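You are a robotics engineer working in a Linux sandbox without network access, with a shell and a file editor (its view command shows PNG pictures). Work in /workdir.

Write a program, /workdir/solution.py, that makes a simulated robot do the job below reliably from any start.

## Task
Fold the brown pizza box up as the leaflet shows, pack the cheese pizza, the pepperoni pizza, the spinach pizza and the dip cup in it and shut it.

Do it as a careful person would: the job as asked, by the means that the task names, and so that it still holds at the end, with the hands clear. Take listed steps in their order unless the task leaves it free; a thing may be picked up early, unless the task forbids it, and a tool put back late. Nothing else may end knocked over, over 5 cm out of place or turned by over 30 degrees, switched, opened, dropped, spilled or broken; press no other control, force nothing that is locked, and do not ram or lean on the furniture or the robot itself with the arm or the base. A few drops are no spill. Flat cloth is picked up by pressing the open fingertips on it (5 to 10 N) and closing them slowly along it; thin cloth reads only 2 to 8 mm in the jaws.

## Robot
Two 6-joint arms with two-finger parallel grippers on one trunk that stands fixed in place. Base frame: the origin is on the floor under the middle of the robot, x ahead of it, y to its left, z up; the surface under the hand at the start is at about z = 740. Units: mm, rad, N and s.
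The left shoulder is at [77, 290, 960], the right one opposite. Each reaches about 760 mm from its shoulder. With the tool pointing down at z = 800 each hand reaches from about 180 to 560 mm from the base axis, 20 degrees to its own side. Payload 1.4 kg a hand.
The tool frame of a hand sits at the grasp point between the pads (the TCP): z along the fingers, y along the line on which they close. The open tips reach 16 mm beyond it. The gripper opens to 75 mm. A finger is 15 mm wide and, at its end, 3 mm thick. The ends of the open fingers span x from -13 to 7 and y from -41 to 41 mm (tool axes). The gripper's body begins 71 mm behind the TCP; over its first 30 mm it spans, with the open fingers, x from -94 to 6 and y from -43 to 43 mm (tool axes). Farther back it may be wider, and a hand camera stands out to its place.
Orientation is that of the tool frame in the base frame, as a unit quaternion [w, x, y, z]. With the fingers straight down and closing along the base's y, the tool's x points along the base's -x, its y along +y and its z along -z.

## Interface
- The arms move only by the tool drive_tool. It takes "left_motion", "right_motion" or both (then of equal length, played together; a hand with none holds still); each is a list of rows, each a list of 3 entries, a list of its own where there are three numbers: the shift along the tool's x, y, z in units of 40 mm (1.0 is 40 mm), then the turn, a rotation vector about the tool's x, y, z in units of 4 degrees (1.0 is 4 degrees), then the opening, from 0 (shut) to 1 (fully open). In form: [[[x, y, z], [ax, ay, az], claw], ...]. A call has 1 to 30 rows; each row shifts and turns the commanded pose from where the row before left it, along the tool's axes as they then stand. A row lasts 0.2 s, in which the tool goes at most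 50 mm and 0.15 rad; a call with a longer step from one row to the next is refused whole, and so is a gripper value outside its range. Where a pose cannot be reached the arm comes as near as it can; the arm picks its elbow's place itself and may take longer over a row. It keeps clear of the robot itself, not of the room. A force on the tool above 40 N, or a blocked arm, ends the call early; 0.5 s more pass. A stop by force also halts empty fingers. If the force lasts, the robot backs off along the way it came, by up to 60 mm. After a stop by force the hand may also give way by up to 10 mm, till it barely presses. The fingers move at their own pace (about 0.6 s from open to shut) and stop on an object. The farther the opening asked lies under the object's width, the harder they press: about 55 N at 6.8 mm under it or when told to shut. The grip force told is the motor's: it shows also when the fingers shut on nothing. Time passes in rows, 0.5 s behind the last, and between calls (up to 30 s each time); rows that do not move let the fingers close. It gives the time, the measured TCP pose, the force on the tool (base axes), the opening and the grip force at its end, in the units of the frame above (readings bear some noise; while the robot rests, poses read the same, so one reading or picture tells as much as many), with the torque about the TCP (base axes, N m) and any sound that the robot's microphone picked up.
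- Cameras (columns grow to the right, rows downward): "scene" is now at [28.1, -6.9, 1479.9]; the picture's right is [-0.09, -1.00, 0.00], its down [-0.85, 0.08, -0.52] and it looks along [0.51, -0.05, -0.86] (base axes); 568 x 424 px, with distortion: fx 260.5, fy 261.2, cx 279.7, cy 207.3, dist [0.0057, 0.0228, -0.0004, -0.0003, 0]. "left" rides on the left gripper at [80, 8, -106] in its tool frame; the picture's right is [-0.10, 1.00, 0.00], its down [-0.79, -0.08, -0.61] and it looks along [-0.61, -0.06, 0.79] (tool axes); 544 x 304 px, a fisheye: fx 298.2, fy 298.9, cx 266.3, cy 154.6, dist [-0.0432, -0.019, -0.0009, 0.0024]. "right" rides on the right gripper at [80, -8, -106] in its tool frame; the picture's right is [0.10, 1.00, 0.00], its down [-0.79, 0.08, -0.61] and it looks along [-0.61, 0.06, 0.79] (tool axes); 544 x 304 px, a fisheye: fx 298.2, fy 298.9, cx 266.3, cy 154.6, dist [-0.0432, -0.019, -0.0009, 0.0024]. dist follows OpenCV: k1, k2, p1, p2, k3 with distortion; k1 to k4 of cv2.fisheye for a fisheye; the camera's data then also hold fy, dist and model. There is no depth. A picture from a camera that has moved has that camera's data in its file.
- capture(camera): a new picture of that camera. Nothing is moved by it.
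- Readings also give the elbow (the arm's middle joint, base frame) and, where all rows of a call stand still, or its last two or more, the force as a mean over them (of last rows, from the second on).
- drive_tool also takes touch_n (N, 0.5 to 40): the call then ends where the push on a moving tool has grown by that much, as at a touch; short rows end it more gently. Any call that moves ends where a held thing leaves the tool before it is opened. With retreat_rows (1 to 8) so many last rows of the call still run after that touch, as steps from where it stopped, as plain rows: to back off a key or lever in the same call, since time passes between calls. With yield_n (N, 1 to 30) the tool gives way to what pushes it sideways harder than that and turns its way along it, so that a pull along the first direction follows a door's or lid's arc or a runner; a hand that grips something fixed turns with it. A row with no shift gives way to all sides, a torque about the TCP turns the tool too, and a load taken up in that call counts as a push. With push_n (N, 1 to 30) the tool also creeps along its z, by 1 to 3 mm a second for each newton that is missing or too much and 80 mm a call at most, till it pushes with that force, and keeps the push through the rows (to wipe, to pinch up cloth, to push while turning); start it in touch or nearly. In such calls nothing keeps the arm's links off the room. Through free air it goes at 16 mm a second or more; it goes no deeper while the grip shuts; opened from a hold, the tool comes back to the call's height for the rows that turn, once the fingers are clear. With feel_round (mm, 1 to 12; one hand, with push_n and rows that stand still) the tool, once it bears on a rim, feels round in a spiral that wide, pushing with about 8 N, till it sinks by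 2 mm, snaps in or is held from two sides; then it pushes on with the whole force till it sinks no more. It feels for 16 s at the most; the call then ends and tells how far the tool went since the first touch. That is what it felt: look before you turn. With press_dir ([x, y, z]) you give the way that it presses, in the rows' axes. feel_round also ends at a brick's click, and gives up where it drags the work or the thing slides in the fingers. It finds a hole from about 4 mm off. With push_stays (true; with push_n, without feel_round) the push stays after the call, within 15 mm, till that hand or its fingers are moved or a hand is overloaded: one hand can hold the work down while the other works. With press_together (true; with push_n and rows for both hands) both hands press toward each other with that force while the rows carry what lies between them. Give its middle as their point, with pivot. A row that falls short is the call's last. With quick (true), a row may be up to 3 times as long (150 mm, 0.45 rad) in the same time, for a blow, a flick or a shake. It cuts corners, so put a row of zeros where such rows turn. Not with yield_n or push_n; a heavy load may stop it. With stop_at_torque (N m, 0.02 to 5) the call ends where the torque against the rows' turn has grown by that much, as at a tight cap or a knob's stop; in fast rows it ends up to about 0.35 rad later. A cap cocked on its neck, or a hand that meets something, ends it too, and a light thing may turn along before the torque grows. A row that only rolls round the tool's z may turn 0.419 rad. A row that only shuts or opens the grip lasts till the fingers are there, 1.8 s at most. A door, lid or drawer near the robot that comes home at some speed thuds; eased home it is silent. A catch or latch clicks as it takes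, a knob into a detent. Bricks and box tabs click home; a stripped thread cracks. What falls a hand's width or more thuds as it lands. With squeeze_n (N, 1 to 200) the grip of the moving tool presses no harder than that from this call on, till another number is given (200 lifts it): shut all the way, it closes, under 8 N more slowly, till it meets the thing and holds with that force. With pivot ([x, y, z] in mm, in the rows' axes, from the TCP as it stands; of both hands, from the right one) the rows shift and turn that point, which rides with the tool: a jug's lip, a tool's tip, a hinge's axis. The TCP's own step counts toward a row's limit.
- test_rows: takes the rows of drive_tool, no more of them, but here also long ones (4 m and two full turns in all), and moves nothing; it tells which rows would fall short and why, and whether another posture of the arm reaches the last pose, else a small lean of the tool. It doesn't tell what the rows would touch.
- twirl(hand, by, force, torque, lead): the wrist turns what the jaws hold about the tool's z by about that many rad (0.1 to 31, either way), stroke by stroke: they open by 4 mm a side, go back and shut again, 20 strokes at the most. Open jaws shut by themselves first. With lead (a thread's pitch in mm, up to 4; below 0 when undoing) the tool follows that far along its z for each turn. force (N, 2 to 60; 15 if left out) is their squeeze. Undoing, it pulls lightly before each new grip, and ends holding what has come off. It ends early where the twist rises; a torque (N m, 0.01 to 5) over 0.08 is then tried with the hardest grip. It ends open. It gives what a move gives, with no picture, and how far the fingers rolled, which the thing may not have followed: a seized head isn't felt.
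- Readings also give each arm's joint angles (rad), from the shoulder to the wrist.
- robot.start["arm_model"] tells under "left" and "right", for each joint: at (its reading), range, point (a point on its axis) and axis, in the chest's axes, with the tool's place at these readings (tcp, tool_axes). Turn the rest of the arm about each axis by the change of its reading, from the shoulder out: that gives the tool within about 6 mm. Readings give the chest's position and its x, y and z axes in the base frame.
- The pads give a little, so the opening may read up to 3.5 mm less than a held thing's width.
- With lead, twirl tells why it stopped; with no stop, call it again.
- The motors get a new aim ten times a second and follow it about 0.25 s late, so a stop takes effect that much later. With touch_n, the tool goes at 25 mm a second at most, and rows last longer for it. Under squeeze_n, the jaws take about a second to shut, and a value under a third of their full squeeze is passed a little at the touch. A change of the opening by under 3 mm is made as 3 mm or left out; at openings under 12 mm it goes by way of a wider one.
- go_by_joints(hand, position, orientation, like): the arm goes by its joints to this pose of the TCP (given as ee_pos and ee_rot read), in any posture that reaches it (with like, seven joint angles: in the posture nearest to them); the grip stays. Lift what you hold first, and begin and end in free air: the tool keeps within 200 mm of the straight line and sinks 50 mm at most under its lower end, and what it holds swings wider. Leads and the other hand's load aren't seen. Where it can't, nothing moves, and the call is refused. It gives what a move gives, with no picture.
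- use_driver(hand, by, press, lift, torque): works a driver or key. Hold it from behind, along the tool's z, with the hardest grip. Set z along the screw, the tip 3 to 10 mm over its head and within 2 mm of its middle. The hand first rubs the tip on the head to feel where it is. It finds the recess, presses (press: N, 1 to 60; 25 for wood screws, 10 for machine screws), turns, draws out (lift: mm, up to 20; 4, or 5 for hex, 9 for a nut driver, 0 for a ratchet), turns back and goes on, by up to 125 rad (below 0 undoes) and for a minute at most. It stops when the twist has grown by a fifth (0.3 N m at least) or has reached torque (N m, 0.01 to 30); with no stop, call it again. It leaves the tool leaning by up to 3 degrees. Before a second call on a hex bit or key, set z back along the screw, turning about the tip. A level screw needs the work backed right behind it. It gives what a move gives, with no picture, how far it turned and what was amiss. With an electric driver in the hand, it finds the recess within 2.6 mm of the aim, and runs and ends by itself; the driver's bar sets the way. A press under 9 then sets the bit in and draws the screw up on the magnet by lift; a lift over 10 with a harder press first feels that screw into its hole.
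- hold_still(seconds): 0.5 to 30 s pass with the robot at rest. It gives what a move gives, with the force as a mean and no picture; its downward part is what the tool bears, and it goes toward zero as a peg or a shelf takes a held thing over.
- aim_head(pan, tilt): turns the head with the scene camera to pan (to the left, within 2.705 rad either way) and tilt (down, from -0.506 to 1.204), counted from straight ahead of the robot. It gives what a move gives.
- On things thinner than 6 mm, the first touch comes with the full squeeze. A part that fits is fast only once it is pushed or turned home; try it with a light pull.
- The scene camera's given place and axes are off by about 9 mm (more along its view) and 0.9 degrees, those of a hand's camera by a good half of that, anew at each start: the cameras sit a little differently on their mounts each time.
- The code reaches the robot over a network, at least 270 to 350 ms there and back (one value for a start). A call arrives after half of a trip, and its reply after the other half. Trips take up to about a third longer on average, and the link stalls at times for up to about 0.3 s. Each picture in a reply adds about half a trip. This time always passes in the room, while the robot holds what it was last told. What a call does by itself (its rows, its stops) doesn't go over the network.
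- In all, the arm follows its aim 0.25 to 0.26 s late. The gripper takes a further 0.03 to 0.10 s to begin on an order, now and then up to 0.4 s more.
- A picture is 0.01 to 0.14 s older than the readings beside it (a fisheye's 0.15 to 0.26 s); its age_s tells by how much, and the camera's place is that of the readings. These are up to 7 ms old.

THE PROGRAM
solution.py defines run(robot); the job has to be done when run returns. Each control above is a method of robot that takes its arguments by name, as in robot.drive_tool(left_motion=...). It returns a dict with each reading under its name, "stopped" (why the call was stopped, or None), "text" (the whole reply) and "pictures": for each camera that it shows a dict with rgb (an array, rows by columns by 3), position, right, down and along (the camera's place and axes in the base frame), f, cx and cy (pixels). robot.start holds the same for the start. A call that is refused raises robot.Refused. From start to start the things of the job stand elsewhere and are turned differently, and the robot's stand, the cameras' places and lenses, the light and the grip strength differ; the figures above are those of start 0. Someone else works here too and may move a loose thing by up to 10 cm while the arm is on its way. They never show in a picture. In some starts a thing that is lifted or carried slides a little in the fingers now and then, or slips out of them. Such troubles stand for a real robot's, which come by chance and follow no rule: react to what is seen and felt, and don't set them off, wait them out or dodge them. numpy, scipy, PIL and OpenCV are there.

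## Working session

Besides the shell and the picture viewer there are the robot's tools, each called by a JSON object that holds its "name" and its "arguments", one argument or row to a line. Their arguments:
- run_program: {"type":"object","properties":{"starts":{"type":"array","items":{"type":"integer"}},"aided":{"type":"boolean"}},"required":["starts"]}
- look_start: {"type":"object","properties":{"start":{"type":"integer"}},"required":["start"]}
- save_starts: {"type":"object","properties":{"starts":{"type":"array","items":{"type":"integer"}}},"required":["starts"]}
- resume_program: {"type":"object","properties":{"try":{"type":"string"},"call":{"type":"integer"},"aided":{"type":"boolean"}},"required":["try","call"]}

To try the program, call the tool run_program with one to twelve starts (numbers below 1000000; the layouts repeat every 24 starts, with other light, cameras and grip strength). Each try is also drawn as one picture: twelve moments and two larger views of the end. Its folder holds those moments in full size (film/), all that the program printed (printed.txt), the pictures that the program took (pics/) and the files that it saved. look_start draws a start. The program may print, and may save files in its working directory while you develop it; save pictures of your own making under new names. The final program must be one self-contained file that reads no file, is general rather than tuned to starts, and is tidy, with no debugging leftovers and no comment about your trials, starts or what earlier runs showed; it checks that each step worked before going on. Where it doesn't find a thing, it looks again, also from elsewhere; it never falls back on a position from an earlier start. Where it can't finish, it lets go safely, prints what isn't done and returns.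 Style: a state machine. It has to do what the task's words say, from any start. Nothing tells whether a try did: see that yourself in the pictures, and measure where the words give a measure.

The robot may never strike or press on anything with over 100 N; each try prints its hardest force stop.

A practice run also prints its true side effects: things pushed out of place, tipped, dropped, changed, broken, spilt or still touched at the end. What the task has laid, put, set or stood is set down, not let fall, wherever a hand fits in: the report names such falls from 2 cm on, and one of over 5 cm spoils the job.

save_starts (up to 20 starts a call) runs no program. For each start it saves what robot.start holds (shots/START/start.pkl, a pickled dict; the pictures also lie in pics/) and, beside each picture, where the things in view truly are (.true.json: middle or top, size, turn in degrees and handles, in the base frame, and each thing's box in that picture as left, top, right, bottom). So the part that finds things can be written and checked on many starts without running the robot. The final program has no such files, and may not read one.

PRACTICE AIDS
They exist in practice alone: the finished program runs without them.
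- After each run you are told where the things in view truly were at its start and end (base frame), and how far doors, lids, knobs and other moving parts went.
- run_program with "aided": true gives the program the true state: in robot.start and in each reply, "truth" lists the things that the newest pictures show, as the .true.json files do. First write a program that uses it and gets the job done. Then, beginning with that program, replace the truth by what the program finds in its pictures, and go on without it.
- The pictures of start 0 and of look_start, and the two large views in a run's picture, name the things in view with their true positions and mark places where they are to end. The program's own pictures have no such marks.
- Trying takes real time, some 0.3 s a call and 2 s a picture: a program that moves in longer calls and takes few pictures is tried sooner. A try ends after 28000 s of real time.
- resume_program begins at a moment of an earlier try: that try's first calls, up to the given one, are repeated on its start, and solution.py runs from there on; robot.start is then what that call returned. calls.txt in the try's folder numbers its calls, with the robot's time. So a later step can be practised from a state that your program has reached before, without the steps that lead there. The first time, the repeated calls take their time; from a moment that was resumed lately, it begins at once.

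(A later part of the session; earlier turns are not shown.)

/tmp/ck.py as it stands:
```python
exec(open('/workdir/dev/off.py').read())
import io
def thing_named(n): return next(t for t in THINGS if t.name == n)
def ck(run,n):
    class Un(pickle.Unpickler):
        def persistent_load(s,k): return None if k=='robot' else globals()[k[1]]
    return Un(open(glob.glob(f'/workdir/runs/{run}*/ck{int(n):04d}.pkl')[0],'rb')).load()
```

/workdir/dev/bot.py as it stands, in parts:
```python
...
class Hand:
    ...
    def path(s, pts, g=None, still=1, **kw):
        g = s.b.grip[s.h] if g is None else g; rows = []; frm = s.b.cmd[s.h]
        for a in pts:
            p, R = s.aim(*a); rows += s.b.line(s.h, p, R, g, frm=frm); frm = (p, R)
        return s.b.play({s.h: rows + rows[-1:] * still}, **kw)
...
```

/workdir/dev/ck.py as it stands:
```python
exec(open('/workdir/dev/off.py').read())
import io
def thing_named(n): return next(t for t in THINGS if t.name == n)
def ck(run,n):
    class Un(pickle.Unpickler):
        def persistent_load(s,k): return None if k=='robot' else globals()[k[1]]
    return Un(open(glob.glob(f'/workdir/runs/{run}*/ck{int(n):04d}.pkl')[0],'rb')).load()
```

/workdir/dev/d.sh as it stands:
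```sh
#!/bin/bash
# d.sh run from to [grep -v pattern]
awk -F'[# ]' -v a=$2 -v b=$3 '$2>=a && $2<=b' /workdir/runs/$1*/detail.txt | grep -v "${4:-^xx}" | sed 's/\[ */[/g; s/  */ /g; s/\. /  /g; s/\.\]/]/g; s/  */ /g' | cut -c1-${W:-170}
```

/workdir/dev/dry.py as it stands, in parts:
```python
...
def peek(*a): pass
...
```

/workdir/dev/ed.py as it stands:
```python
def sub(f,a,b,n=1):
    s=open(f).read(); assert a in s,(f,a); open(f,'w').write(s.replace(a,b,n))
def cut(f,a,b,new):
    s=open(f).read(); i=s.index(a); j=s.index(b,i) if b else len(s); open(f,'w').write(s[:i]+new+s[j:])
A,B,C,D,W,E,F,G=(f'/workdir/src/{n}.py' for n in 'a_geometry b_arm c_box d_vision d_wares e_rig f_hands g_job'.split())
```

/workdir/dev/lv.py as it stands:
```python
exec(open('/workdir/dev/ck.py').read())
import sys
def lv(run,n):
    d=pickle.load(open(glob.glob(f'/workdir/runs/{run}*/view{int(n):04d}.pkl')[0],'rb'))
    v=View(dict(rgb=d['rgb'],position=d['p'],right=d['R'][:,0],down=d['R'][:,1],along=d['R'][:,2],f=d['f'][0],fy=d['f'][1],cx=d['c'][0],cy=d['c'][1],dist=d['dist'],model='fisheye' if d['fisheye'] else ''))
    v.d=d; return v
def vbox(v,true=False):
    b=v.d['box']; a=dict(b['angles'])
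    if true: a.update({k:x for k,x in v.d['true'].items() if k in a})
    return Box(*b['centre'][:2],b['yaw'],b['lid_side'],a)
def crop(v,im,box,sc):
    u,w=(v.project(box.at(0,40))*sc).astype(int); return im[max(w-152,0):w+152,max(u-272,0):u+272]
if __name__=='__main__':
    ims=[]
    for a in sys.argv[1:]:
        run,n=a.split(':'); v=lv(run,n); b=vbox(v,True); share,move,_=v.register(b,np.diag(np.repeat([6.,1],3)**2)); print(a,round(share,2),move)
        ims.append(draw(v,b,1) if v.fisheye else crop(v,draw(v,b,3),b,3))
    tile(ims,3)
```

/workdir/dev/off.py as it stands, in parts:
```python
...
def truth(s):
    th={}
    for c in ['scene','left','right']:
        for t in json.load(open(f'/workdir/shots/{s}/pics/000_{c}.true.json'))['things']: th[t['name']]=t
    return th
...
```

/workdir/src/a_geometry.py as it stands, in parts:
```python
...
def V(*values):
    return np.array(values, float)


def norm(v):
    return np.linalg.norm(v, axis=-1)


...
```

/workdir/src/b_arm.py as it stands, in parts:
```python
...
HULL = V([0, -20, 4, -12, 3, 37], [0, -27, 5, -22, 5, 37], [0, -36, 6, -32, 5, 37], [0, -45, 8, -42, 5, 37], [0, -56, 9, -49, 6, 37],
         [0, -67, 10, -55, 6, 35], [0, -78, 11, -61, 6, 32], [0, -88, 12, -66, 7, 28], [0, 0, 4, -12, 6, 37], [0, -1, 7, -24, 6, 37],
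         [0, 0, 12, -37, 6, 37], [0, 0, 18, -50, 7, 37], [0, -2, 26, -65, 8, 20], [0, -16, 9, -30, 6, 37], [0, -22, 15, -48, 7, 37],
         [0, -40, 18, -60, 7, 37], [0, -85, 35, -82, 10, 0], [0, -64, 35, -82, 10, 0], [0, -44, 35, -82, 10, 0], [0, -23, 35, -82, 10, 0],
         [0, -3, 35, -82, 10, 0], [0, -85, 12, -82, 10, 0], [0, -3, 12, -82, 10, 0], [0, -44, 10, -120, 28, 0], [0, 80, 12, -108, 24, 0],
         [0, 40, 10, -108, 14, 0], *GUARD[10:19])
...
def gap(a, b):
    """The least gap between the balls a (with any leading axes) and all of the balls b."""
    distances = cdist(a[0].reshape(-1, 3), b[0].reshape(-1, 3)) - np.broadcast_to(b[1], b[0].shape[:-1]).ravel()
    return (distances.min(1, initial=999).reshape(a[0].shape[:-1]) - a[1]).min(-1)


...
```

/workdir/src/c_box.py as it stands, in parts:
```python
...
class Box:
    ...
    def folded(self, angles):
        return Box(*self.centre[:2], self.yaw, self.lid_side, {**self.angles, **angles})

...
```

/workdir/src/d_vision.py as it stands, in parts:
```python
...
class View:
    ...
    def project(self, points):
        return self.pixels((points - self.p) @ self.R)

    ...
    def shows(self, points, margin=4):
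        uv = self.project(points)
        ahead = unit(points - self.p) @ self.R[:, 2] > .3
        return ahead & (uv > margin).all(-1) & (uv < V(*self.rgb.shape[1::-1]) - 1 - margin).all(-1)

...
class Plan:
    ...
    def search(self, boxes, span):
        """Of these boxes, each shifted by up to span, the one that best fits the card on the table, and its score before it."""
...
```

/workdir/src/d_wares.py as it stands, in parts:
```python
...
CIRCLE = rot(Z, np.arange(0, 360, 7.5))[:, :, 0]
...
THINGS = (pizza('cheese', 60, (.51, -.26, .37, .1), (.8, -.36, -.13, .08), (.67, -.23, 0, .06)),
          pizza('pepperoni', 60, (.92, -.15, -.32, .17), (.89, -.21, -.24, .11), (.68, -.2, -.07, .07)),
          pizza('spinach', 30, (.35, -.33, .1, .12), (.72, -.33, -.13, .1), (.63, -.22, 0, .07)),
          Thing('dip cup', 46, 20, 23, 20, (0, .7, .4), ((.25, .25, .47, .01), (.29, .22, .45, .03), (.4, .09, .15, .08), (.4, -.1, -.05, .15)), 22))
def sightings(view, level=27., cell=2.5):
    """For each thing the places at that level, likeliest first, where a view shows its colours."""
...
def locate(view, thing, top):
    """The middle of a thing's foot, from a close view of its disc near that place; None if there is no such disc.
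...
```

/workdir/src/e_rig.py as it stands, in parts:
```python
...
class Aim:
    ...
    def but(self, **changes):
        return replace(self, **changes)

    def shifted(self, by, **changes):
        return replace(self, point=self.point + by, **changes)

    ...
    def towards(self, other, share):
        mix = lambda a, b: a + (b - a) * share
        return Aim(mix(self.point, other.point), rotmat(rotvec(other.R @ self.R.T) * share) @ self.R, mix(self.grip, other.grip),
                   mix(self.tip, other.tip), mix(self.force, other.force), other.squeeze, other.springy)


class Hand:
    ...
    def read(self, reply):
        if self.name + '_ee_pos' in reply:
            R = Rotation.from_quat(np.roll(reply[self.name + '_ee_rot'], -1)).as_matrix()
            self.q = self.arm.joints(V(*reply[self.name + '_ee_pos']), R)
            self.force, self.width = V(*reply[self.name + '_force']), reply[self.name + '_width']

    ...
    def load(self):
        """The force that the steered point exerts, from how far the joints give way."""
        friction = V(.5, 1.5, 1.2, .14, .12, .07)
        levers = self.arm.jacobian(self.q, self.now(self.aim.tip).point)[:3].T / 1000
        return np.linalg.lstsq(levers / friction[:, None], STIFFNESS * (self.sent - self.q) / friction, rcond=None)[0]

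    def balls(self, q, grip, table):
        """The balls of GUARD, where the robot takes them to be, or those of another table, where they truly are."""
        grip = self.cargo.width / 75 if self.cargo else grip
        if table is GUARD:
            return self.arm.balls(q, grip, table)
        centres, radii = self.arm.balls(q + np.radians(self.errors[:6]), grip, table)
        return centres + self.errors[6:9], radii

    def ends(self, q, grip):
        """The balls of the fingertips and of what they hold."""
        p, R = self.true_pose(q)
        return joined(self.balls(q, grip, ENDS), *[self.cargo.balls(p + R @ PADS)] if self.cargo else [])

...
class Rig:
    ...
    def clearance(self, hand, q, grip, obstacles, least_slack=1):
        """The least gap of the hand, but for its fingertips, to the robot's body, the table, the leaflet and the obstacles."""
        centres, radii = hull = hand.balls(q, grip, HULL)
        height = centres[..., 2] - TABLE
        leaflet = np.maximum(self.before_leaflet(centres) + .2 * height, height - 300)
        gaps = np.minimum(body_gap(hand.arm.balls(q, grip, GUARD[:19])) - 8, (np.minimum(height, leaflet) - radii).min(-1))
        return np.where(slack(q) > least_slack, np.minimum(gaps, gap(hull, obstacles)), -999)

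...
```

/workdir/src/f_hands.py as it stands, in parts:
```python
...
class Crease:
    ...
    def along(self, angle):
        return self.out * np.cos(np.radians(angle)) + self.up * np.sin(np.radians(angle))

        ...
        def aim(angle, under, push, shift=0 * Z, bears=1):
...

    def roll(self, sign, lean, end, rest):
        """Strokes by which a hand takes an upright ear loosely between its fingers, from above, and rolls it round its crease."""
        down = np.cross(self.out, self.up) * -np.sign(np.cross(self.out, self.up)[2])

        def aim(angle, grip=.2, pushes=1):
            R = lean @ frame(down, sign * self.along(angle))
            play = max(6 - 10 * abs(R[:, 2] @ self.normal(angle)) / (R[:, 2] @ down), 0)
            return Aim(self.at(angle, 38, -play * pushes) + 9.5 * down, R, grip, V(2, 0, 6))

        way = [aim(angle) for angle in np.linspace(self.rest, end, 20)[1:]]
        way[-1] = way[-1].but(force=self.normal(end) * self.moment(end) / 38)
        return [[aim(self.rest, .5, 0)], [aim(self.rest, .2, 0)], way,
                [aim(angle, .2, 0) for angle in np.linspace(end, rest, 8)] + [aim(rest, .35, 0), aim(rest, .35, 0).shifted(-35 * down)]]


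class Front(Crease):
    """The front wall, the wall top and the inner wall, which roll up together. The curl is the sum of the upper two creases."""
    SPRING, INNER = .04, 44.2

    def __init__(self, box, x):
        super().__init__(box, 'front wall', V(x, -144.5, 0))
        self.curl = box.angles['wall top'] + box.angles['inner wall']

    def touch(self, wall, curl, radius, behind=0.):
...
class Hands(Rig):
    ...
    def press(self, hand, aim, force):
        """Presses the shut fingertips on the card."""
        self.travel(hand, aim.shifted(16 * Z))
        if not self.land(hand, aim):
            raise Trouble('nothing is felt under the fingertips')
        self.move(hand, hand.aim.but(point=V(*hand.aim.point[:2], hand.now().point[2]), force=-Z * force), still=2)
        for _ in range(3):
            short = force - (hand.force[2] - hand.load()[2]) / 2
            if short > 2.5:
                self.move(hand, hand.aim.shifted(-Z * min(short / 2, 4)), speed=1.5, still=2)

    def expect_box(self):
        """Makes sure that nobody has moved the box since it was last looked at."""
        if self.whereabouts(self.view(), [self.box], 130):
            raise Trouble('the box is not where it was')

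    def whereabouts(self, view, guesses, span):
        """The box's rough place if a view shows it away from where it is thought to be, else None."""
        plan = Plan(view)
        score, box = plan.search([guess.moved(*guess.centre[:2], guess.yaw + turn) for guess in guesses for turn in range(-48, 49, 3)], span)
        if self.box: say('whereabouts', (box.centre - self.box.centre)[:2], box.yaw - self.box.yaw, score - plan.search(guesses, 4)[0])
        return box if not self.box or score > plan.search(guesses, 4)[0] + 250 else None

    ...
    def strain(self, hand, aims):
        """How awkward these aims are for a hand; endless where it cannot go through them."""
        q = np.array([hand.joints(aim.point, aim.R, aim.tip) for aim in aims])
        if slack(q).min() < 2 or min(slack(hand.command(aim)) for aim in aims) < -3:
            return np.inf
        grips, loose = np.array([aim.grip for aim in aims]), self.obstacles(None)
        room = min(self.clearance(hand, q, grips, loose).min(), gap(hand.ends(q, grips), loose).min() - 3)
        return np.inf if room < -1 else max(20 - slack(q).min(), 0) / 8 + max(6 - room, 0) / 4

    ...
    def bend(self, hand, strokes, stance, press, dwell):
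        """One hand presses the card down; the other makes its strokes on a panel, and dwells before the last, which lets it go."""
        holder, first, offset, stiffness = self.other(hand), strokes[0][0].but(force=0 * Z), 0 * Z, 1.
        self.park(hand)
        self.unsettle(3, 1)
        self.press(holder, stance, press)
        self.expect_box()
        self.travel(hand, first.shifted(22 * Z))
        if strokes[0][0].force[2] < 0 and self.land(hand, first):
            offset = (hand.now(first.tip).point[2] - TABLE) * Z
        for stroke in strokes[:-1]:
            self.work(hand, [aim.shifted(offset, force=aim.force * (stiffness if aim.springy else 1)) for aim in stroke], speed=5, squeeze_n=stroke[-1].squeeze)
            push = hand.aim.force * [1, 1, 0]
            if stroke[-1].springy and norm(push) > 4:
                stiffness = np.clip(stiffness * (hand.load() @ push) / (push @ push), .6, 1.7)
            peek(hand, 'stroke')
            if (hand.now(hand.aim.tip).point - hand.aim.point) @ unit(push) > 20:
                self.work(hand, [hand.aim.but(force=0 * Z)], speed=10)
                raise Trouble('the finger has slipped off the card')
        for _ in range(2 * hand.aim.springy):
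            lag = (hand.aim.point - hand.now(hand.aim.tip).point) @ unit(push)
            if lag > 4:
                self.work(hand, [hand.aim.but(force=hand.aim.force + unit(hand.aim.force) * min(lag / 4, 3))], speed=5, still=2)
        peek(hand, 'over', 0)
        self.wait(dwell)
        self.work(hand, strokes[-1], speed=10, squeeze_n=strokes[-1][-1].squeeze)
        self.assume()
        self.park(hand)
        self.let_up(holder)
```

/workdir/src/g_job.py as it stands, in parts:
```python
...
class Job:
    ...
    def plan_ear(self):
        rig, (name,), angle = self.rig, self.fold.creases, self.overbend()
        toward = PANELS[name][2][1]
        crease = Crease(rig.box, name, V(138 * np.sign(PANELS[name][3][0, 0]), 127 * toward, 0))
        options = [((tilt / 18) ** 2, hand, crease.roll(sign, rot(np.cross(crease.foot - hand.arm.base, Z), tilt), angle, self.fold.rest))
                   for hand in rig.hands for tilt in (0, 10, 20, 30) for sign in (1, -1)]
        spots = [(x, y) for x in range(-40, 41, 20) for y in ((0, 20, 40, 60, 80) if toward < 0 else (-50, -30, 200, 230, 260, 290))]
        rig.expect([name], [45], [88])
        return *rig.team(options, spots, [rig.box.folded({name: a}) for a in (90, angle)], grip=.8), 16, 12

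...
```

```bash
cd /workdir; grep "^#\(130\|238\|252\) " runs/073_start2/detail.txt | cut -c1-150; cat > /tmp/e2.py <<'P'
exec(open('/workdir/dev/ed.py').read())
sub(F,"[self.box], 130):","[self.box], 130, 300):")
sub(F,"def whereabouts(self, view, guesses, span):","def whereabouts(self, view, guesses, span, margin=60):")
sub(F,"if a view shows it away from where it is thought to be, else None","if a view shows it, by that margin, away from where it is thought to be, else None")
sub(F,"plan.search(guesses, 4)[0] + 250 else","plan.search(guesses, 4)[0] + margin else")
# bear down
sub(F,'''still=2)
        for _ in range(3):
            short = force - (hand.force[2] - hand.load()[2]) / 2
''','''still=2)
        self.bear_down(hand, force)

    def bear_down(self, hand, force):
        """Goes a little deeper till the hand presses down with about that force."""
        for _ in range(3):
            short = force - (hand.force[2] - hand.load()[2]) / 2
''')
cut(F,"        for _ in range(2 * hand.aim.springy):","        peek(hand, 'over', 0)",'''        if hand.aim.springy and -hand.aim.force[2] > norm(push):
            self.bear_down(hand, 17)
''')
# nudge
cut(F,"    def roll(self","        down = ",'''    def roll(self, sign, lean, end, rest, righting):
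        """Strokes by which a hand takes an upright ear loosely between its fingers, from above, and rolls it round its crease.
        That pushes a loose side out, so the hand at last pinches the ear and draws the side in by so many degrees."""
''')
sub(F,"+ 9.5 * down, R, grip, V(2, 0, 6))","+ 9.5 * down, R, grip, V(2, 0, 6), squeeze=10)")
cut(F,"        return [[aim(self.rest, .5, 0)]","class Front",'''        held = aim(rest, 0, 0)
        drawn = held.shifted(np.radians(righting) * (30 * self.along(90) + 46 * down))
        righted = [held] * 6 + [held.towards(drawn.but(force=3 * down), min(k / 6, 1)) for k in range(1, 17)]
        return [[aim(self.rest, .5, 0)], [aim(self.rest, .2, 0)], way,
                [aim(angle, .2, 0) for angle in np.linspace(end, rest, 8)] + righted * (righting > 0)
                + [drawn.but(grip=.35)] * 2 + [held.shifted(-35 * down, grip=.35)]]


''')
sub(G,"angle, self.fold.rest))","angle, self.fold.rest, 22 * (toward < 0)))")
# strain
sub(F,'''        room = min(self.clearance(hand, q, grips, loose).min(), gap(hand.ends(q, grips), loose).min() - 3)
''','''        standing = self.box.folded(dict.fromkeys(self.outcomes[-1], 0)).balls
        room = min(self.clearance(hand, q, grips, loose).min(), gap(hand.ends(q, grips), loose).min() - 3,
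                   gap(hand.balls(q, grips, HULL[HULL[:, 3] < -45]), standing).min() - 3)
''')
P
python3 /tmp/e2.py; grep -n "strain(" src/*.py | cut -c1-170; cat dev/dry.py | cut -c1-220
```

```text
#130 whereabouts [4. 0.] 0.0
#130 fit scene 0.97 [398.1 -73.7   0.1] err [-2.9  1.3  0.1]
#130 place [395. -72. 740.] 9 14 230.0 628.0 {'chee': [665.0, 335.0, 752.0], 'pepp': [580.0, -440.0, 752.0], 'spin': [588.0, 318.0, 752.0], 'dip ': [5
#238 whereabouts [0. 0.] 0.0
#238 fit scene 0.98 [397.6 -74.    0.1] err [-2.4  1.   0.1]
#238 place [390. -72. 740.] 11 14 230.0 628.0 {'chee': [665.0, 335.0, 752.0], 'pepp': [575.0, -440.0, 752.0], 'spin': [588.0, 318.0, 752.0], 'dip ': [
#252 whereabouts [0. 0.] 0.0
src/f_hands.py:395:    def strain(self, hand, aims):
src/f_hands.py:409:        options = [(cost + self.strain(hand, sum(parts, [])[::2]), hand, parts) for cost, hand, parts in options]
src/f_pack.py:129:        style = min(itertools.product((1, -1), (0, -12, 12)), key=lambda style: self.strain(pusher, [lid.lower(*style, a) for a in (lid.slope, 110, 170)
src/g_job.py:236:        hand, aim = min(aims, key=lambda pair: rig.strain(pair[0], pair[1:]) + norm(pair[1].point - pair[0].arm.base) / 100)
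# kinematic dry run of the whole job on a layout: dry.py start...
exec(open('/workdir/dev/off.py').read())
import sys, traceback
class Fake:
    Refused=KeyError
    def __init__(s,n): s.n=0; s.t=0; s.start=start(n); s.guard=99
    def bind(s,job): s.job=job; s.pose={h.name:h.arm.pose(h.sent) for h in job.rig.hands}; s.grip={h.name:h.aim.grip for h in job.rig.hands}
    def reply(s):
        r={'stopped':None,'text':'','clock':s.t}
        for h in s.job.rig.hands:
            p,R=s.pose[h.name]; r[h.name+'_ee_pos']=p; r[h.name+'_ee_rot']=np.roll(Rotation.from_matrix(R).as_quat(),1); r[h.name+'_width']=max(75*s.grip[h.name],s.job.thing.width-1 if s.job.thing else 2.5)
            low=min((p+R@V(2,y*s.grip[h.name],16))[2] for y in (-37.5,37.5)); r[h.name+'_force']=[0,0,8 if low<742 else 0]
        return r
    def drive_tool(s,**k):
        s.n+=1; n=max(len(v) for a,v in k.items() if a.endswith('_motion')); s.t+=.2*n+.85
        for i in range(n):
            for h in HANDS:
                if h+'_motion' in k:
                    d,w,g=k[h+'_motion'][i]; p,R=s.pose[h]; assert norm(V(*d))*40<=50 and norm(np.radians(V(*w)*4))<=.15,(d,w)
                    s.pose[h]=(p+R@V(*d)*40,R@rotmat(np.radians(V(*w)*4))); s.grip[h]=g
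            s.guard=min(s.guard,gap(*[h.balls(h.arm.joints(*s.pose[h.name]),s.grip[h.name],GUARD) for h in s.job.rig.hands]))
        return s.reply()
    def hold_still(s,seconds): s.n+=1; s.t+=seconds; return s.reply()
    def go_by_joints(s,**k): s.n+=1; return s.reply()
LOUD=os.environ.get('LOUD')
def say(*a):
    global COST
    if a[0] in('team','transfer'): COST=a[1] if a[0]=='team' else f'({a[2]},{a[4]})'
    if LOUD: print('    ',*a)
def peek(*a): pass
truly=measured=peek
Rig.view=lambda s,h=None: None
Hand.now=(lambda old: lambda s,tip=TIPS,grip=None: s.aim.by_tip(tip).but(force=0*Z) if hasattr(s,'aim') else old(s,tip,grip))(Hand.now)
Rig.felt=Hands.expect_box=lambda *a: None
Hand.load=lambda s: s.aim.force
Lid.slope_at=lambda s,p: 176
def dry(n,first=None):
    global sightings,locate,Plan,COST
    T=truth(n); fake=Fake(n); job=Job(fake); fake.bind(job); rig=job.rig; job.calibrated=True
    v=View(fake.start['pictures']['scene']); rig.box=truebox(T['brown pizza box'])
    feet={t:V(*T[t.name]['centre'][:2],752) for t in THINGS if t.name in T}
    class P(Plan0):
        def __init__(s,view):
            s.view=v; s.green=np.ones(s.GRID.shape[:2],bool)
            for a,b in ((0,2),(1,3)):
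                p,q=(V(*T[THINGS[k].name]['centre'][:2]) for k in (a,b)); u=unit(q-p); d=s.GRID[...,:2]-(p+q)/2
                s.green&=(abs(d@u)>100)|(abs(d@u[::-1].__mul__([1,-1]))>42)
        table_edge=lambda s: edge
        leaflet=lambda s,b: leaf
    edge=Plan0(v).table_edge(); leaf=np.where(abs(Plan0.GRID[0,:,1]+20)<260,np.maximum(Plan0(v).leaflet(rig.box),605),1000); Plan=P
    Packer.things_in=lambda s,view: dict(feet)
    sightings=lambda view,level: {t:[f] for t,f in feet.items()}
    locate=lambda view,thing,top: top
    def inspect(self):
        for h in rig.hands: rig.park(h)
        rig.box=rig.box.folded(rig.outcomes[1 if len(rig.outcomes[0])==3 and 'lid' in rig.outcomes[0] else -1]); feet.update({t:f for t,f in rig.feet.items() if rig.box.holds(f)}); self.note_table(v)
        if rig.outcomes[-1]: rig.look_from(*rig.vantage(self.fold.creases))
        if rig.box.folds(FRONT)>LOCKED: rig.clicks=2; rig.box=rig.box.folded({e+m:90 for e in('near ','far ') for m in('side','front ear')})
        rig.outcomes=[{}]; return 'choose'
    Job.inspect=inspect
    for h in rig.hands: rig.park(h)
    state='inspect'; out=[]; t0=time.time()
    while state:
        COST=''; fake.guard=99
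        if first and state not in ('inspect','choose','shift'):
            if first in (state,job.fold.plan[5:] if state=='make_fold' else ''): first=None
            else:
                keep=Hands.team,Hands.bend,Hands.vantage,Hands.look_from,Packer.transfer; Hands.team=lambda *a,**k:(); Hands.bend=Hands.look_from=lambda *a,**k:None; Hands.vantage=lambda *a:()
                Packer.transfer=lambda s,t,f: s.feet.update({t:s.box.at(0,0,3)})
                getattr(job,state)(); state=job.inspect(); Hands.team,Hands.bend,Hands.vantage,Hands.look_from,Packer.transfer=keep; continue
        try: new=getattr(job,state)()
        except Trouble as e:
            out.append(f'!!{state}: {e}'); 
            if LOUD: traceback.print_exc(limit=-3)
            if state in('inspect','shift') or len(out)>40: break
            for h in rig.hands: h.cargo=None
            rig.withdraw(); new='inspect'; out.append('')
            if state=='pack': job.note_packed(rig.box.at(0,0)); job.packed={t:(s if norm(s[:2])>1 else V(0,500,0)) for t,s in job.packed.items()}
        if state not in('inspect','choose','finish'): out.append(f'{job.fold.plan[5:] if state=="make_fold" else state}{COST}'+(str(rig.box.centre[:2]) if state=='shift' else ''))
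        if fake.guard<9: out.append(f'GUARD{fake.guard:.0f}')
        state=new
    print(n,edge,' '.join(out),f't={fake.t:.0f} cpu={time.time()-t0:.0f}',flush=True)
Plan0=Plan
if __name__=='__main__':
    for n in sys.argv[1:]: dry(int(n),os.environ.get('FIRST'))
```

```bash
cd /workdir; sed -n '1,/def rub\|def press_down/p' src/f_pack.py; W=190 dev/d.sh 073_start14 555 570 'fit\|whereab'; grep "^\[5[5-9]" runs/073_start14/printed.txt | cut -c1-200
```

```text
class Packer(Hands):
    """Also carries the things into the box and shuts it."""
    SQUEEZE = 3.2

    def things_in(self, view):
        """The foot of each thing that a view shows on the table, on a board or in the box."""
        feet = {}
        for thing, tops in sightings(view).items():
            for top in tops[::-1]:
                if top[0] > self.table_edge - 60 and self.before_leaflet(top) > -10:
                    ground = TABLE + (CARD if self.box.holds(top) else BOARD)
                    feet[thing] = view.on_level(top, ground + thing.level) - thing.level * Z
        return feet

    def seek(self, thing):
        """Looks for a thing with the hands' cameras, in the box and all over the table."""
        spots = [(hand, V(x, y * hand.arm.side, TABLE)) for x, y in ((420, 90), (400, 420), (620, 420), (500, 620), (560, 200)) for hand in self.hands]
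        for hand, spot in spots:
            self.park(self.other(hand))
            aims = sorted(self.viewpoints(hand, [spot], (330,))[0], key=lambda aim: (aim.R @ hand.mount[1])[2, 2])
            aim = next((aim for aim in aims[:12] if self.route(hand, aim)[2] > 5), None)
            feet = self.things_in(self.look_from(hand, aim)) if aim else {}
            if thing in feet:
                return feet[thing]
        raise Trouble(f'the {thing.name} is not found')

    def side_grips(self, hand, middles, tilt, grip, obstacles):
        """The cost and the aim of the best way to hold something at one of these middles by its sides, with the tool tilted so."""
        turns = np.arange(-105, 106, 15)
        headings = np.degrees(np.arctan2(*(middles - hand.arm.base).T[1::-1]))[:, None] + turns
        R = rot(Z, headings) @ rot(Y, -tilt) @ frame(-Z, -X)
        q, gaps = hand.joints(middles[:, None], R, PADS), []
        for up in (0, 35, 70):
            above = hand.joints(middles[:, None] + up * Z, R, PADS)
            gaps.append(self.clearance(hand, np.nan_to_num(above), grip, obstacles))
        gaps = np.min(gaps, 0)
        costs = np.where((gaps > 1) & (slack(q) > 2), np.maximum(16 - gaps, 0) / 3 + np.maximum(15 - slack(q), 0) / 6 + (turns / 70) ** 2, np.inf)
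        return [(row.min(), Aim(middle, axes[row.argmin()], grip, PADS)) for row, middle, axes in zip(costs, middles, R)]

    def plan_transfer(self, thing, foot, tilts=(0, 12, 22, 30, 36, 42, 47, 51, 54)):
        """The best hand with its aims for taking a thing up and for setting it down in a free corner of the box."""
        obstacles, best = self.obstacles(), (np.inf,)
        spots = [self.box.at(x, y, CARD) for x in (-41, 41) for y in (-37, 41)]
        spots = np.array([spot for spot in spots if all(norm(spot - other) > 58 for other in self.feet.values())]).reshape(-1, 3)
        for hand, tilt in itertools.product(self.hands, tilts):
            (cost, pick), = self.side_grips(hand, foot[None] + 10.5 * Z, tilt, 1., obstacles)
            if cost < np.inf:
                for more, place in self.side_grips(hand, spots + 12.5 * Z, tilt, (thing.width + 9) / 75, obstacles):
                    more += 3 * ((place.point - self.box.centre)[1] * hand.arm.side < 0)
                    best = min(best, (cost + more + (tilt / 25) ** 2, hand, pick, place, tilt), key=lambda option: option[0])
        if best[0] == np.inf:
            raise Trouble(f'the {thing.name} cannot be taken into the box')
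        say('transfer', thing.name, round(best[0], 1), best[1].name, best[4], (best[3].point - self.box.centre) @ self.box.axes, best[2].R[:, 0].round(2), best[3].R[:, 0].round(2))
        return best[1:4]

    def approach(self, thing, foot):
        """Brings a hand before the thing and finds it with that hand's camera. Gives the plan for it."""
        for _ in range(3):
            hand, pick, place = self.plan_transfer(thing, foot)
            self.park(self.other(hand))
            view = self.look_from(hand, pick.shifted(-70 * pick.R[:, 2] + 10 * Z))
            tops = sightings(view, foot[2] - TABLE + thing.level)[thing]
            seen = next((seen for top in tops[:3] if (seen := locate(view, thing, top)) is not None), None)
            if seen is None:
                break
            foot, moved = seen, norm(seen - foot)
            say('seen', thing.name, foot, 'moved', moved, truly(thing))
            pick = pick.but(point=foot + 10.5 * Z)
            if moved < 30 and slack(hand.command(pick)) > 1:
                return hand, pick, place
        raise Trouble(f'the {thing.name} is not found')

    def take(self, hand, thing, pick):
        """Shuts the fingers gently on the thing and lifts it."""
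        self.move(hand, pick.shifted(-35 * pick.R[:, 2] + 2 * Z), speed=15, still=2)
        self.settle(hand, pick)
        for _ in range(4):
            width = hand.width
            self.move(hand, hand.aim.but(grip=0.), still=3, squeeze_n=self.SQUEEZE)
            if width - hand.width < 1 or abs(hand.width - thing.width + 1) < 2:
                break
        say('width', hand.width)
        if not -6 < hand.width - thing.width < 3:
            raise Trouble(f'the fingers have missed the {thing.name}')
        hand.cargo = thing

    def settle(self, hand, aim):
        """Goes to an aim, and makes up for what the arm falls short by."""
        self.move(hand, aim.shifted(4 * Z), speed=7, still=2)
        lag = aim.point + 4 * Z - hand.now(aim.tip).point
        self.move(hand, aim.shifted(np.clip(lag, -5, 5) * [.6, .6, 1]), speed=3, still=2)

    def set_down(self, hand, place):
        """Lowers the thing till it all but stands, lets it go and rises."""
        self.settle(hand, place.but(grip=0.))
        hand.cargo = None
        self.move(hand, hand.aim.but(grip=place.grip), still=4)
        self.move(hand, hand.aim.shifted(55 * Z), speed=10, squeeze_n=25)

    def transfer(self, thing, foot):
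        self.feet.pop(thing, None)
        hand, pick, place = self.approach(thing, foot)
        self.take(hand, thing, pick)
        try:
            self.move(hand, hand.aim.shifted(20 * Z), speed=6)
            self.travel(hand, place.shifted(25 * Z, grip=0.))
        except Trouble:
            if hand.width > thing.width - 6:
                self.travel(hand, pick.shifted(25 * Z, grip=0.))
                self.set_down(hand, pick)
            raise
        if hand.width < thing.width - 6:
            raise Trouble(f'the {thing.name} has slipped out of the fingers')
        self.set_down(hand, place)
        self.feet[thing] = place.point - 12.5 * Z

    def press_down(self, hand, top):
#555 got 58/56
#555 TRUE [392 -77 -1] 0 {'flap': 56}
#555 == pack t=1382
#555 transfer cheese pizza 1.8 left 22 [41 41 15.5] [-0.9 -0.1 -0.4] [-0.9 -0.3 -0.4]
#557 look_from l aim [186.9 440.1 97.4] off [1.8 -1.9 0.7] f [0 0 0] load [-1.3 0.4 0.3] F [-7.8 -1.5 -0.1] w 74.5 
#558 disc cheese pizza 0.77 23.63 20.7
#558 seen cheese pizza [607.6 371.4 752 ] moved 9.91432345842098 [615 368 751.5]
#559 take l aim [207.5 448.3 57 ] off [-2.3 -1.5 -0 ] f [0 0 0] load [0.9 0.4 -1 ] F [-7.2 -1.4 0.7] w 74.5 
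#560 settle l aim [220.5 450 26.5] off [-2.2 -0.4 0.7] f [0 0 0] load [1 0.1 -1.8] F [-9.1 -1.4 0.6] w 74.5 
#561 settle l aim [221.7 450.3 21.8] off [-2.2 -0.8 1.3] f [0 0 0] load [1.6 0.4 -2.8] F [-7.5 -2.5 1.2] w 74.5 
#562 take l aim [221.7 450.3 21.8] off [-0.1 -0.6 1.6] f [0 0 0] load [0.4 0.2 -2 ] F [2.2 1.5 3 ] w 49.3 
#563 take l aim [221.7 450.3 21.8] off [-0.1 -0.6 1.6] f [0 0 0] load [0.4 0.2 -2 ] F [1 0 1.9] w 49.0 
#563 width 49.0
#564 withdraw l aim [209.9 448.2 49.8] off [1.4 0.4 -3 ] f [0 0 0] load [-1.6 -0.3 4.5] F [9.1 0.9 -1.7] w 64.1 
#567 withdraw r aim [-77.7 -475.2 234.6] off [-0.6 -0.2 -1.6] f [0 0 0] load [0.3 0.9 5.1] F [-1.8 1.9 -2 ] w 75.0 
#570 place [395 -84 740] 0 20 270.0 640.0 {'chee': [600.0, 368.0, 752.0], 'pepp': [530.0, -510.0, 752.0], 'spin': [615.0, 272.0, 752.0], 'dip ': [440.0, -479.0, 752.0]}
#570 == pack t=1411
#570 transfer cheese pizza 1.8 left 22 [41 41 15.5] [-0.9 -0.1 -0.4] [-0.9 -0.3 -0.4]
[555 pack] pack: the fingers have missed the cheese pizza
[570 pack] pack: the fingers have missed the cheese pizza
[585 pack] pack: the cheese pizza is not found
[598 give_up] Not finished: not packed: cheese pizza, pepperoni pizza, spinach pizza, dip cup; the box is not shut
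```

```bash
cd /workdir; cat src/d_wares.py
```

```text
# ---------------------------------------------------------------- the things to be packed

CIRCLE = rot(Z, np.arange(0, 360, 7.5))[:, :, 0]


@dataclass(frozen=True)
class Thing:
    """A round thing with a disc on its top, a pizza's sauce or the cup's lid. Its colours are those of the middle, the disc's rim,
    what is next to that and what is round about, each as redness, blueness, brightness and unevenness."""
    name: str
    width: float
    height: float
    disc: float         # the disc's radius
    level: float        # its height over the foot
    contrast: tuple     # weights of redness, blueness and brightness that set it off
    colours: tuple
    leeway: float       # how badly its colours may fit

    def balls(self, middle):
        """Balls all round its side, for any leading axes of its middle."""
        return middle[..., None, :] + CIRCLE[::6] * (self.width - self.height) / 2, np.full(8, self.height / 2 + 1)


def pizza(topping, leeway, *colours):
    return Thing(topping + ' pizza', 55, 17, 22.3, 15, (1, -.2, -.3), (*colours, (.45, -.15, 0, .15)), leeway)


THINGS = (pizza('cheese', 60, (.51, -.26, .37, .1), (.8, -.36, -.13, .08), (.67, -.23, 0, .06)),
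          pizza('pepperoni', 60, (.92, -.15, -.32, .17), (.89, -.21, -.24, .11), (.68, -.2, -.07, .07)),
          pizza('spinach', 30, (.35, -.33, .1, .12), (.72, -.33, -.13, .1), (.63, -.22, 0, .07)),
          Thing('dip cup', 46, 20, 23, 20, (0, .7, .4), ((.25, .25, .47, .01), (.29, .22, .45, .03), (.4, .09, .15, .08), (.4, -.1, -.05, .15)), 22))


def sightings(view, level=27., cell=2.5):
    """For each thing the places at that level, likeliest first, where a view shows its colours."""
    grid = np.stack(np.meshgrid(np.arange(150, 900, cell), np.arange(-780, 780, cell), [TABLE + level], indexing='ij'), -1)[:, :, 0]
    shown, radius, rings = view.colours(grid), np.hypot(*np.mgrid[-15:16, -15:16]) * cell, []
    shown = cv2.GaussianBlur(shown, (0, 0), 2.4 / cell) if view.fisheye else shown
    for inner, outer in ((0, 12), (18, 22), (23, 27), (32, 37)):
        ring = ((radius >= inner) & (radius < outer)).astype(np.float32)
        mean, square = (cv2.filter2D(image, -1, ring / ring.sum()) for image in (shown, shown[..., 0] ** 2))
        rings.append(np.dstack([mean, np.sqrt(abs(square - mean[..., 0] ** 2))]))
    leeway = V([.05, .12, .07, .04], [.07, .12, .09, .04], [.05, .05, .07, .03], [.2, .07, .15, .15])
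    misfits, found, around = {}, {}, np.ones((25, 25))
    for thing in THINGS:
        off = np.stack(rings, 2) - thing.colours
        misfits[thing] = (((off - off[:, :, :3].mean(2, keepdims=True) * [.3, .3, .7, 0]) / leeway) ** 2).sum((2, 3))
    best = cv2.erode(np.min(list(misfits.values()), 0), around)
    for thing, misfit in misfits.items():
        likely = (misfit == cv2.erode(misfit, around)) & (misfit < best + 6) & (misfit < thing.leeway) & view.shows(grid, 8)
        found[thing] = grid[likely][np.argsort((2 * misfit - best)[likely])]
    return found


def locate(view, thing, top):
    """The middle of a thing's foot, from a close view of its disc near that place; None if there is no such disc.
    The disc's size tells whether the thing stands on a board or on the table."""
    radii, radius = np.arange(15, 32, .5), thing.disc
    for reach in (6, 4, 2.5):
        tint = cv2.GaussianBlur(view.colours(top + CIRCLE[:, None] * radii[:, None]) @ V(*thing.contrast), (5, 1), 0)
        fall = (tint[:, :-4] - tint[:, 4:]) * (abs(radii[2:-2] - radius) < reach)
        edges, weight, terms = radii[2:-2][fall.argmax(1)], np.clip(fall.max(1), 1e-3, .2), np.c_[CIRCLE[:, :2], np.ones(len(CIRCLE))]
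        fit = V(0, 0, radius)
        for scale in (4, 2, 1, .7):
            trust = weight / (1 + ((terms @ fit - edges) / scale) ** 2)
            fit = np.linalg.lstsq(terms * trust[:, None], edges * trust, rcond=None)[0]
        top, radius = top + V(*fit[:2], 0), fit[2]
    share = (abs(terms @ fit - edges) < 1.2).mean()
    ray = top - view.p
    height = view.p[2] + ray[2] * thing.disc / radius - thing.level - TABLE
    say('disc', thing.name, round(share, 2), round(radius, 2), round(height, 1))
    if share < .55 or not -15 < height < 27:
        return None
    ground = TABLE + BOARD * (height > BOARD / 2)
    return view.on_level(top, ground + thing.level) - thing.level * Z
```

```bash
cd /workdir; grep -h " disc \| seen \| width " runs/073_start14/detail.txt | cut -c1-120; for r in runs/0[3-7]*; do grep -h "disc \|seen \|width " $r/printed.txt $r/detail.txt 2>/dev/null | head -12 | cut -c1-110 | sed "s|^|${r:5} |"; done | grep -v "^073" | tail -30; python3 - <<'P'
exec(open('/workdir/dev/lv.py').read().split("if __name__")[0])
ims=[]
for n in (558,573):
    v=lv('073_start14',n); ims.append(v.rgb); print(v.p)
Image.fromarray(np.hstack(ims)).save('/tmp/m.png')
P
```

```text
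#558 disc cheese pizza 0.77 23.63 20.7
#558 seen cheese pizza [607.6 371.4 752. ] moved 9.91432345842098 [615.  368.  751.5]
#563 width 49.0
#573 disc cheese pizza 0.79 23.81 22.0
#573 seen cheese pizza [608.8 369.8 752. ] moved 9.047740100006664 [615.  368.  751.5]
#578 width 48.2
#591 disc cheese pizza 0.44 27.14 47.5
#591 disc cheese pizza 0.31 26.78 45.4
#591 disc cheese pizza 0.23 23.31 20.6
[456.1 349.8 922.2]
[453.8 351.7 925.6]
```

View /tmp/m.png

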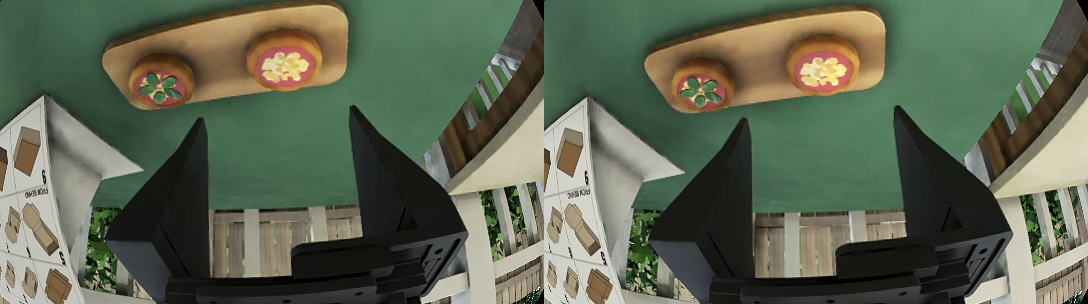

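```bash
cd /workdir; python3 - <<'P'
exec(open('/workdir/dev/lv.py').read().split("if __name__")[0])
def say(*a): print(*a)
job,st,T=ck('073_start14',555)
for t in THINGS: print(t.name,T[t.name]['centre'],T[t.name].get('size'))
print(job.rig.hands[0].errors, np.sqrt(np.diag(job.rig.doubt)[:12]))
v=lv('073_start14',558)
for t in THINGS[0],THINGS[2]:
    s=sightings(v)[t]; print(s[:1]); print(locate(v,t,s[0]))
c=v.project(V(607.6,371.4,767)).astype(int)
im=cv2.resize(v.rgb[c[1]-50:c[1]+50,c[0]-60:c[0]+60],None,fx=5,fy=5,interpolation=cv2.INTER_CUBIC)
for r,z in ((22.3,767),(27.5,759)):
  for p in v.project(V(607.6,371.4,z)+CIRCLE*r): cv2.circle(im,tuple(((p-c+[60,50]+.5)*5).astype(int)),1,(0,255,255),-1)
Image.fromarray(im).save('/tmp/m.png')
P
grep -l "width" runs/0*/printed.txt | tail -5
```

```text
cheese pizza [615.0, 368.0, 760.0] [55.0, 55.0, 17.0]
pepperoni pizza [544.0, -515.0, 760.0] [55.0, 55.0, 17.0]
spinach pizza [631.0, 269.0, 760.0] [55.0, 55.0, 17.0]
dip cup [449.0, -483.0, 762.0] [46.0, 46.0, 20.0]
[ 0.2  0.4 -0.1  3.2 -0.2  1.   5.2 -1.3 -2.1 -0.2 -0.3  0.4] [0.4 0.2 0.3 0.3 0.1 0.4 4.8 3.9 1.1 0.1 0.1 0.3]
[[602.5 367.5 767. ]]
disc cheese pizza 0.77 23.63 20.7
[607.6 371.4 752. ]
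[[620.  277.5 767. ]]
disc spinach pizza 0.62 23.37 19.1
[622.6 275.2 752. ]
runs/003_start4/printed.txt
runs/031_start4/printed.txt
runs/032_start4/printed.txt
runs/047_start4/printed.txt
runs/071_start0/printed.txt
```

View /tmp/m.png

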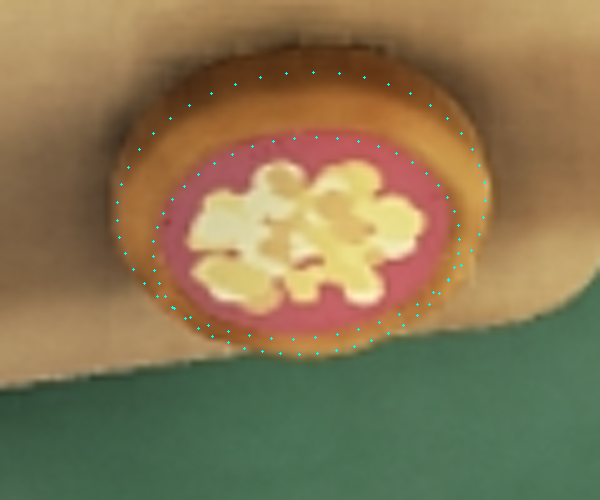

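```bash
cd /workdir; grep -h "width\|disc\|seen" runs/047_start4/printed.txt runs/071_start0/printed.txt runs/032_start4/printed.txt | cut -c1-150 | head -30; ls runs/073_start14/film runs/073_start14/pics | tail -12; grep -n "^56[0-4]" runs/073_start14/calls.txt | cut -c1-300
```

```text
left_width: 60.4
right_width: 41.0
left_width: 0.0
right_width: 0.0
left_width: 0.0
right_width: 75.0
614_scene.json
614_scene.png
617_left.json
617_left.png
629_scene.json
629_scene.png
632_left.json
632_left.png
635_left.json
635_left.png
642_scene.json
642_scene.png
560:560 1392.4 s drive_tool
561:561 1394.0 s drive_tool
562:562 1397.0 s drive_tool
563:563 1398.6 s drive_tool
564:564 1401.0 s drive_tool
```

```bash
cd /workdir; grep -il "pizza\|cheese" runs/0*/printed.txt | tr '\n' ' '; for r in 034 035 036 037 038 039 040; do grep -h -i "cheese\|pepper\|spinach\|dip" runs/${r}_*/printed.txt 2>/dev/null | head -4 | cut -c1-170; done; ls runs/073_start14/ | grep -v "pkl" | head -20; ls runs/073_start14/film
```

```text
runs/003_start4/printed.txt runs/016_start4/printed.txt runs/073_start14/printed.txt calls.txt
detail.txt
film
film.png
pics
printed.txt
solution.py
00_0s.png
01_68s.png
02_138s.png
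03_224s.png
04_430s.png
05_616s.png
06_766s.png
07_940s.png
08_1163s.png
09_1264s.png
10_1411s.png
11_1482s.png
```

```bash
cd /workdir; cut -c1-170 runs/016_start4/printed.txt | head -24; grep -n "width\|squeeze" runs/016_start4/solution.py | tail -12 | cut -c1-170
```

```text
{'name': 'brown pizza box', 'centre': [466.0, -72.0, 741.0], 'size': [183.0, 193.0, 3.0], 'yaw': 5.0, 'tilt': 0, 'foot_top_z': [740.0, 743.0]}
#2 TRUTH [([466.0, -72.0, 741.0], 5.0, 0)] {}
#5 TRUTH [([466.0, -72.0, 741.0], 5.0, 0)] {}
   unreachable right [ 525.1 -213.3  795.1] 80.71545950293442
#8 TRUTH [([466.0, -72.0, 741.0], 5.0, 0)] {}
   unreachable right [ 439.9 -199.6  863.3] 86.66765373344737
#11 TRUTH [([466.0, -72.0, 741.0], 5.0, 0)] {}
   unreachable right [376.1 -55.7 795.1] 91.89409090233906
#14 TRUTH [([461.0, -66.0, 741.0], 5.0, 0)] {}
   unreachable left [368.   68.6 795.1] 53.90328930374461
#18 TRUTH [([462.0, -70.0, 742.0], 5.0, 0)] {}
   unreachable left [494.8  76.8 795.1] 82.47828039046277
#21 TRUTH [([479.0, -59.0, 742.0], 6.0, 0)] {}
#24 TRUTH [([479.0, -57.0, 742.0], 6.0, 0)] {}
   unreachable left [476.5 239.1 795.1] 75.34854760936706
#27 TRUTH [([485.0, -51.0, 742.0], 4.0, 0)] {}
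   unreachable left [409.2 196.2 863.3] 69.7597598622651
#30 TRUTH [([485.0, -50.0, 742.0], 4.0, 0)] {}
4:np.set_printoptions(precision=1, suppress=True, linewidth=200)
27:            s.cmd[h] = s.pose(h); s.grip[h] = float(np.clip(s.r[h + '_width'] / 75, 0, 1))
47:            if s.verbose: print(f'#{s.n} t={s.r["clock"]}', h, 'at', pm, 'err', pm - p, 'rot', np.degrees(rvec(Rm @ R.T)), 'F', s.F(h), 'w', s.r[h + '_width'], s.r[h +
```

```bash
cd /workdir; sed -n 8,30p dev/off.py | cut -c1-200; python3 - <<'P'
exec(open('/workdir/dev/lv.py').read().split("if __name__")[0])
def say(*a): pass
ims=[]
for run in sorted(glob.glob('/workdir/runs/07[23]_start*')):
    r=os.path.basename(run); cks=sorted(glob.glob(run+'/ck*.pkl'))
    if not cks: continue
    job,st,T=ck(r+'/',int(cks[1][-8:-4])) if False else (None,None,None)
    n=int(r.split('start')[1]); T=truth(n); best={}
    for f in sorted(glob.glob(run+'/view*.pkl')):
        d=pickle.load(open(f,'rb'))
        if not d['fisheye']: continue
        v=lv(r,int(f[-8:-4])) if r!='073_start2' else None
        if v is None: continue
        for t in THINGS[:3]:
            if t.name not in T: continue
            p=V(*T[t.name]['centre'][:2],767); dist=norm(p-v.p)
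            if v.shows(p[None],35)[0] and dist<best.get(t.name,(330,))[0]: best[t.name]=(dist,v,p)
    for k,(dist,v,p) in best.items():
        c=v.project(p).astype(int); ims.append(cv2.resize(v.rgb[c[1]-35:c[1]+35,c[0]-35:c[0]+35],(140,140)))
print(len(ims)); ims=ims[:16]; ims+= [ims[0]*0]*(-len(ims)%8)
Image.fromarray(np.vstack([np.hstack(ims[i:i+8]) for i in range(0,len(ims),8)])).save('/tmp/m.png')
P
```

```text
def truth(s):
    th={}
    for c in ['scene','left','right']:
        for t in json.load(open(f'/workdir/shots/{s}/pics/000_{c}.true.json'))['things']: th[t['name']]=t
    return th
def truebox(t):
    y=t['yaw']; return Box(*t['centre'][:2],y,1) if abs(y)<90 else Box(*t['centre'][:2],y%360-180,-1)
def draw(v,box,sc=2):
    im=cv2.resize(v.rgb,None,fx=sc,fy=sc,interpolation=cv2.INTER_CUBIC); idx,pt,n,backed=v.outline(box); uv=v.project(pt)
    for p,k in zip(uv,backed): cv2.circle(im,(int((p[0]+.5)*sc),int((p[1]+.5)*sc)),1,(0,255,255) if k else (255,0,255),-1)
    return im
def tile(ims,cols,f='/tmp/m.png'):
    ims=list(ims); h=max(i.shape[0] for i in ims); w=max(i.shape[1] for i in ims); W=np.zeros((h*((len(ims)+cols-1)//cols),w*cols,3),np.uint8)
    for k,i in enumerate(ims): W[k//cols*h:k//cols*h+i.shape[0],k%cols*w:k%cols*w+i.shape[1]]=i
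    Image.fromarray(W).save(f)
14
```

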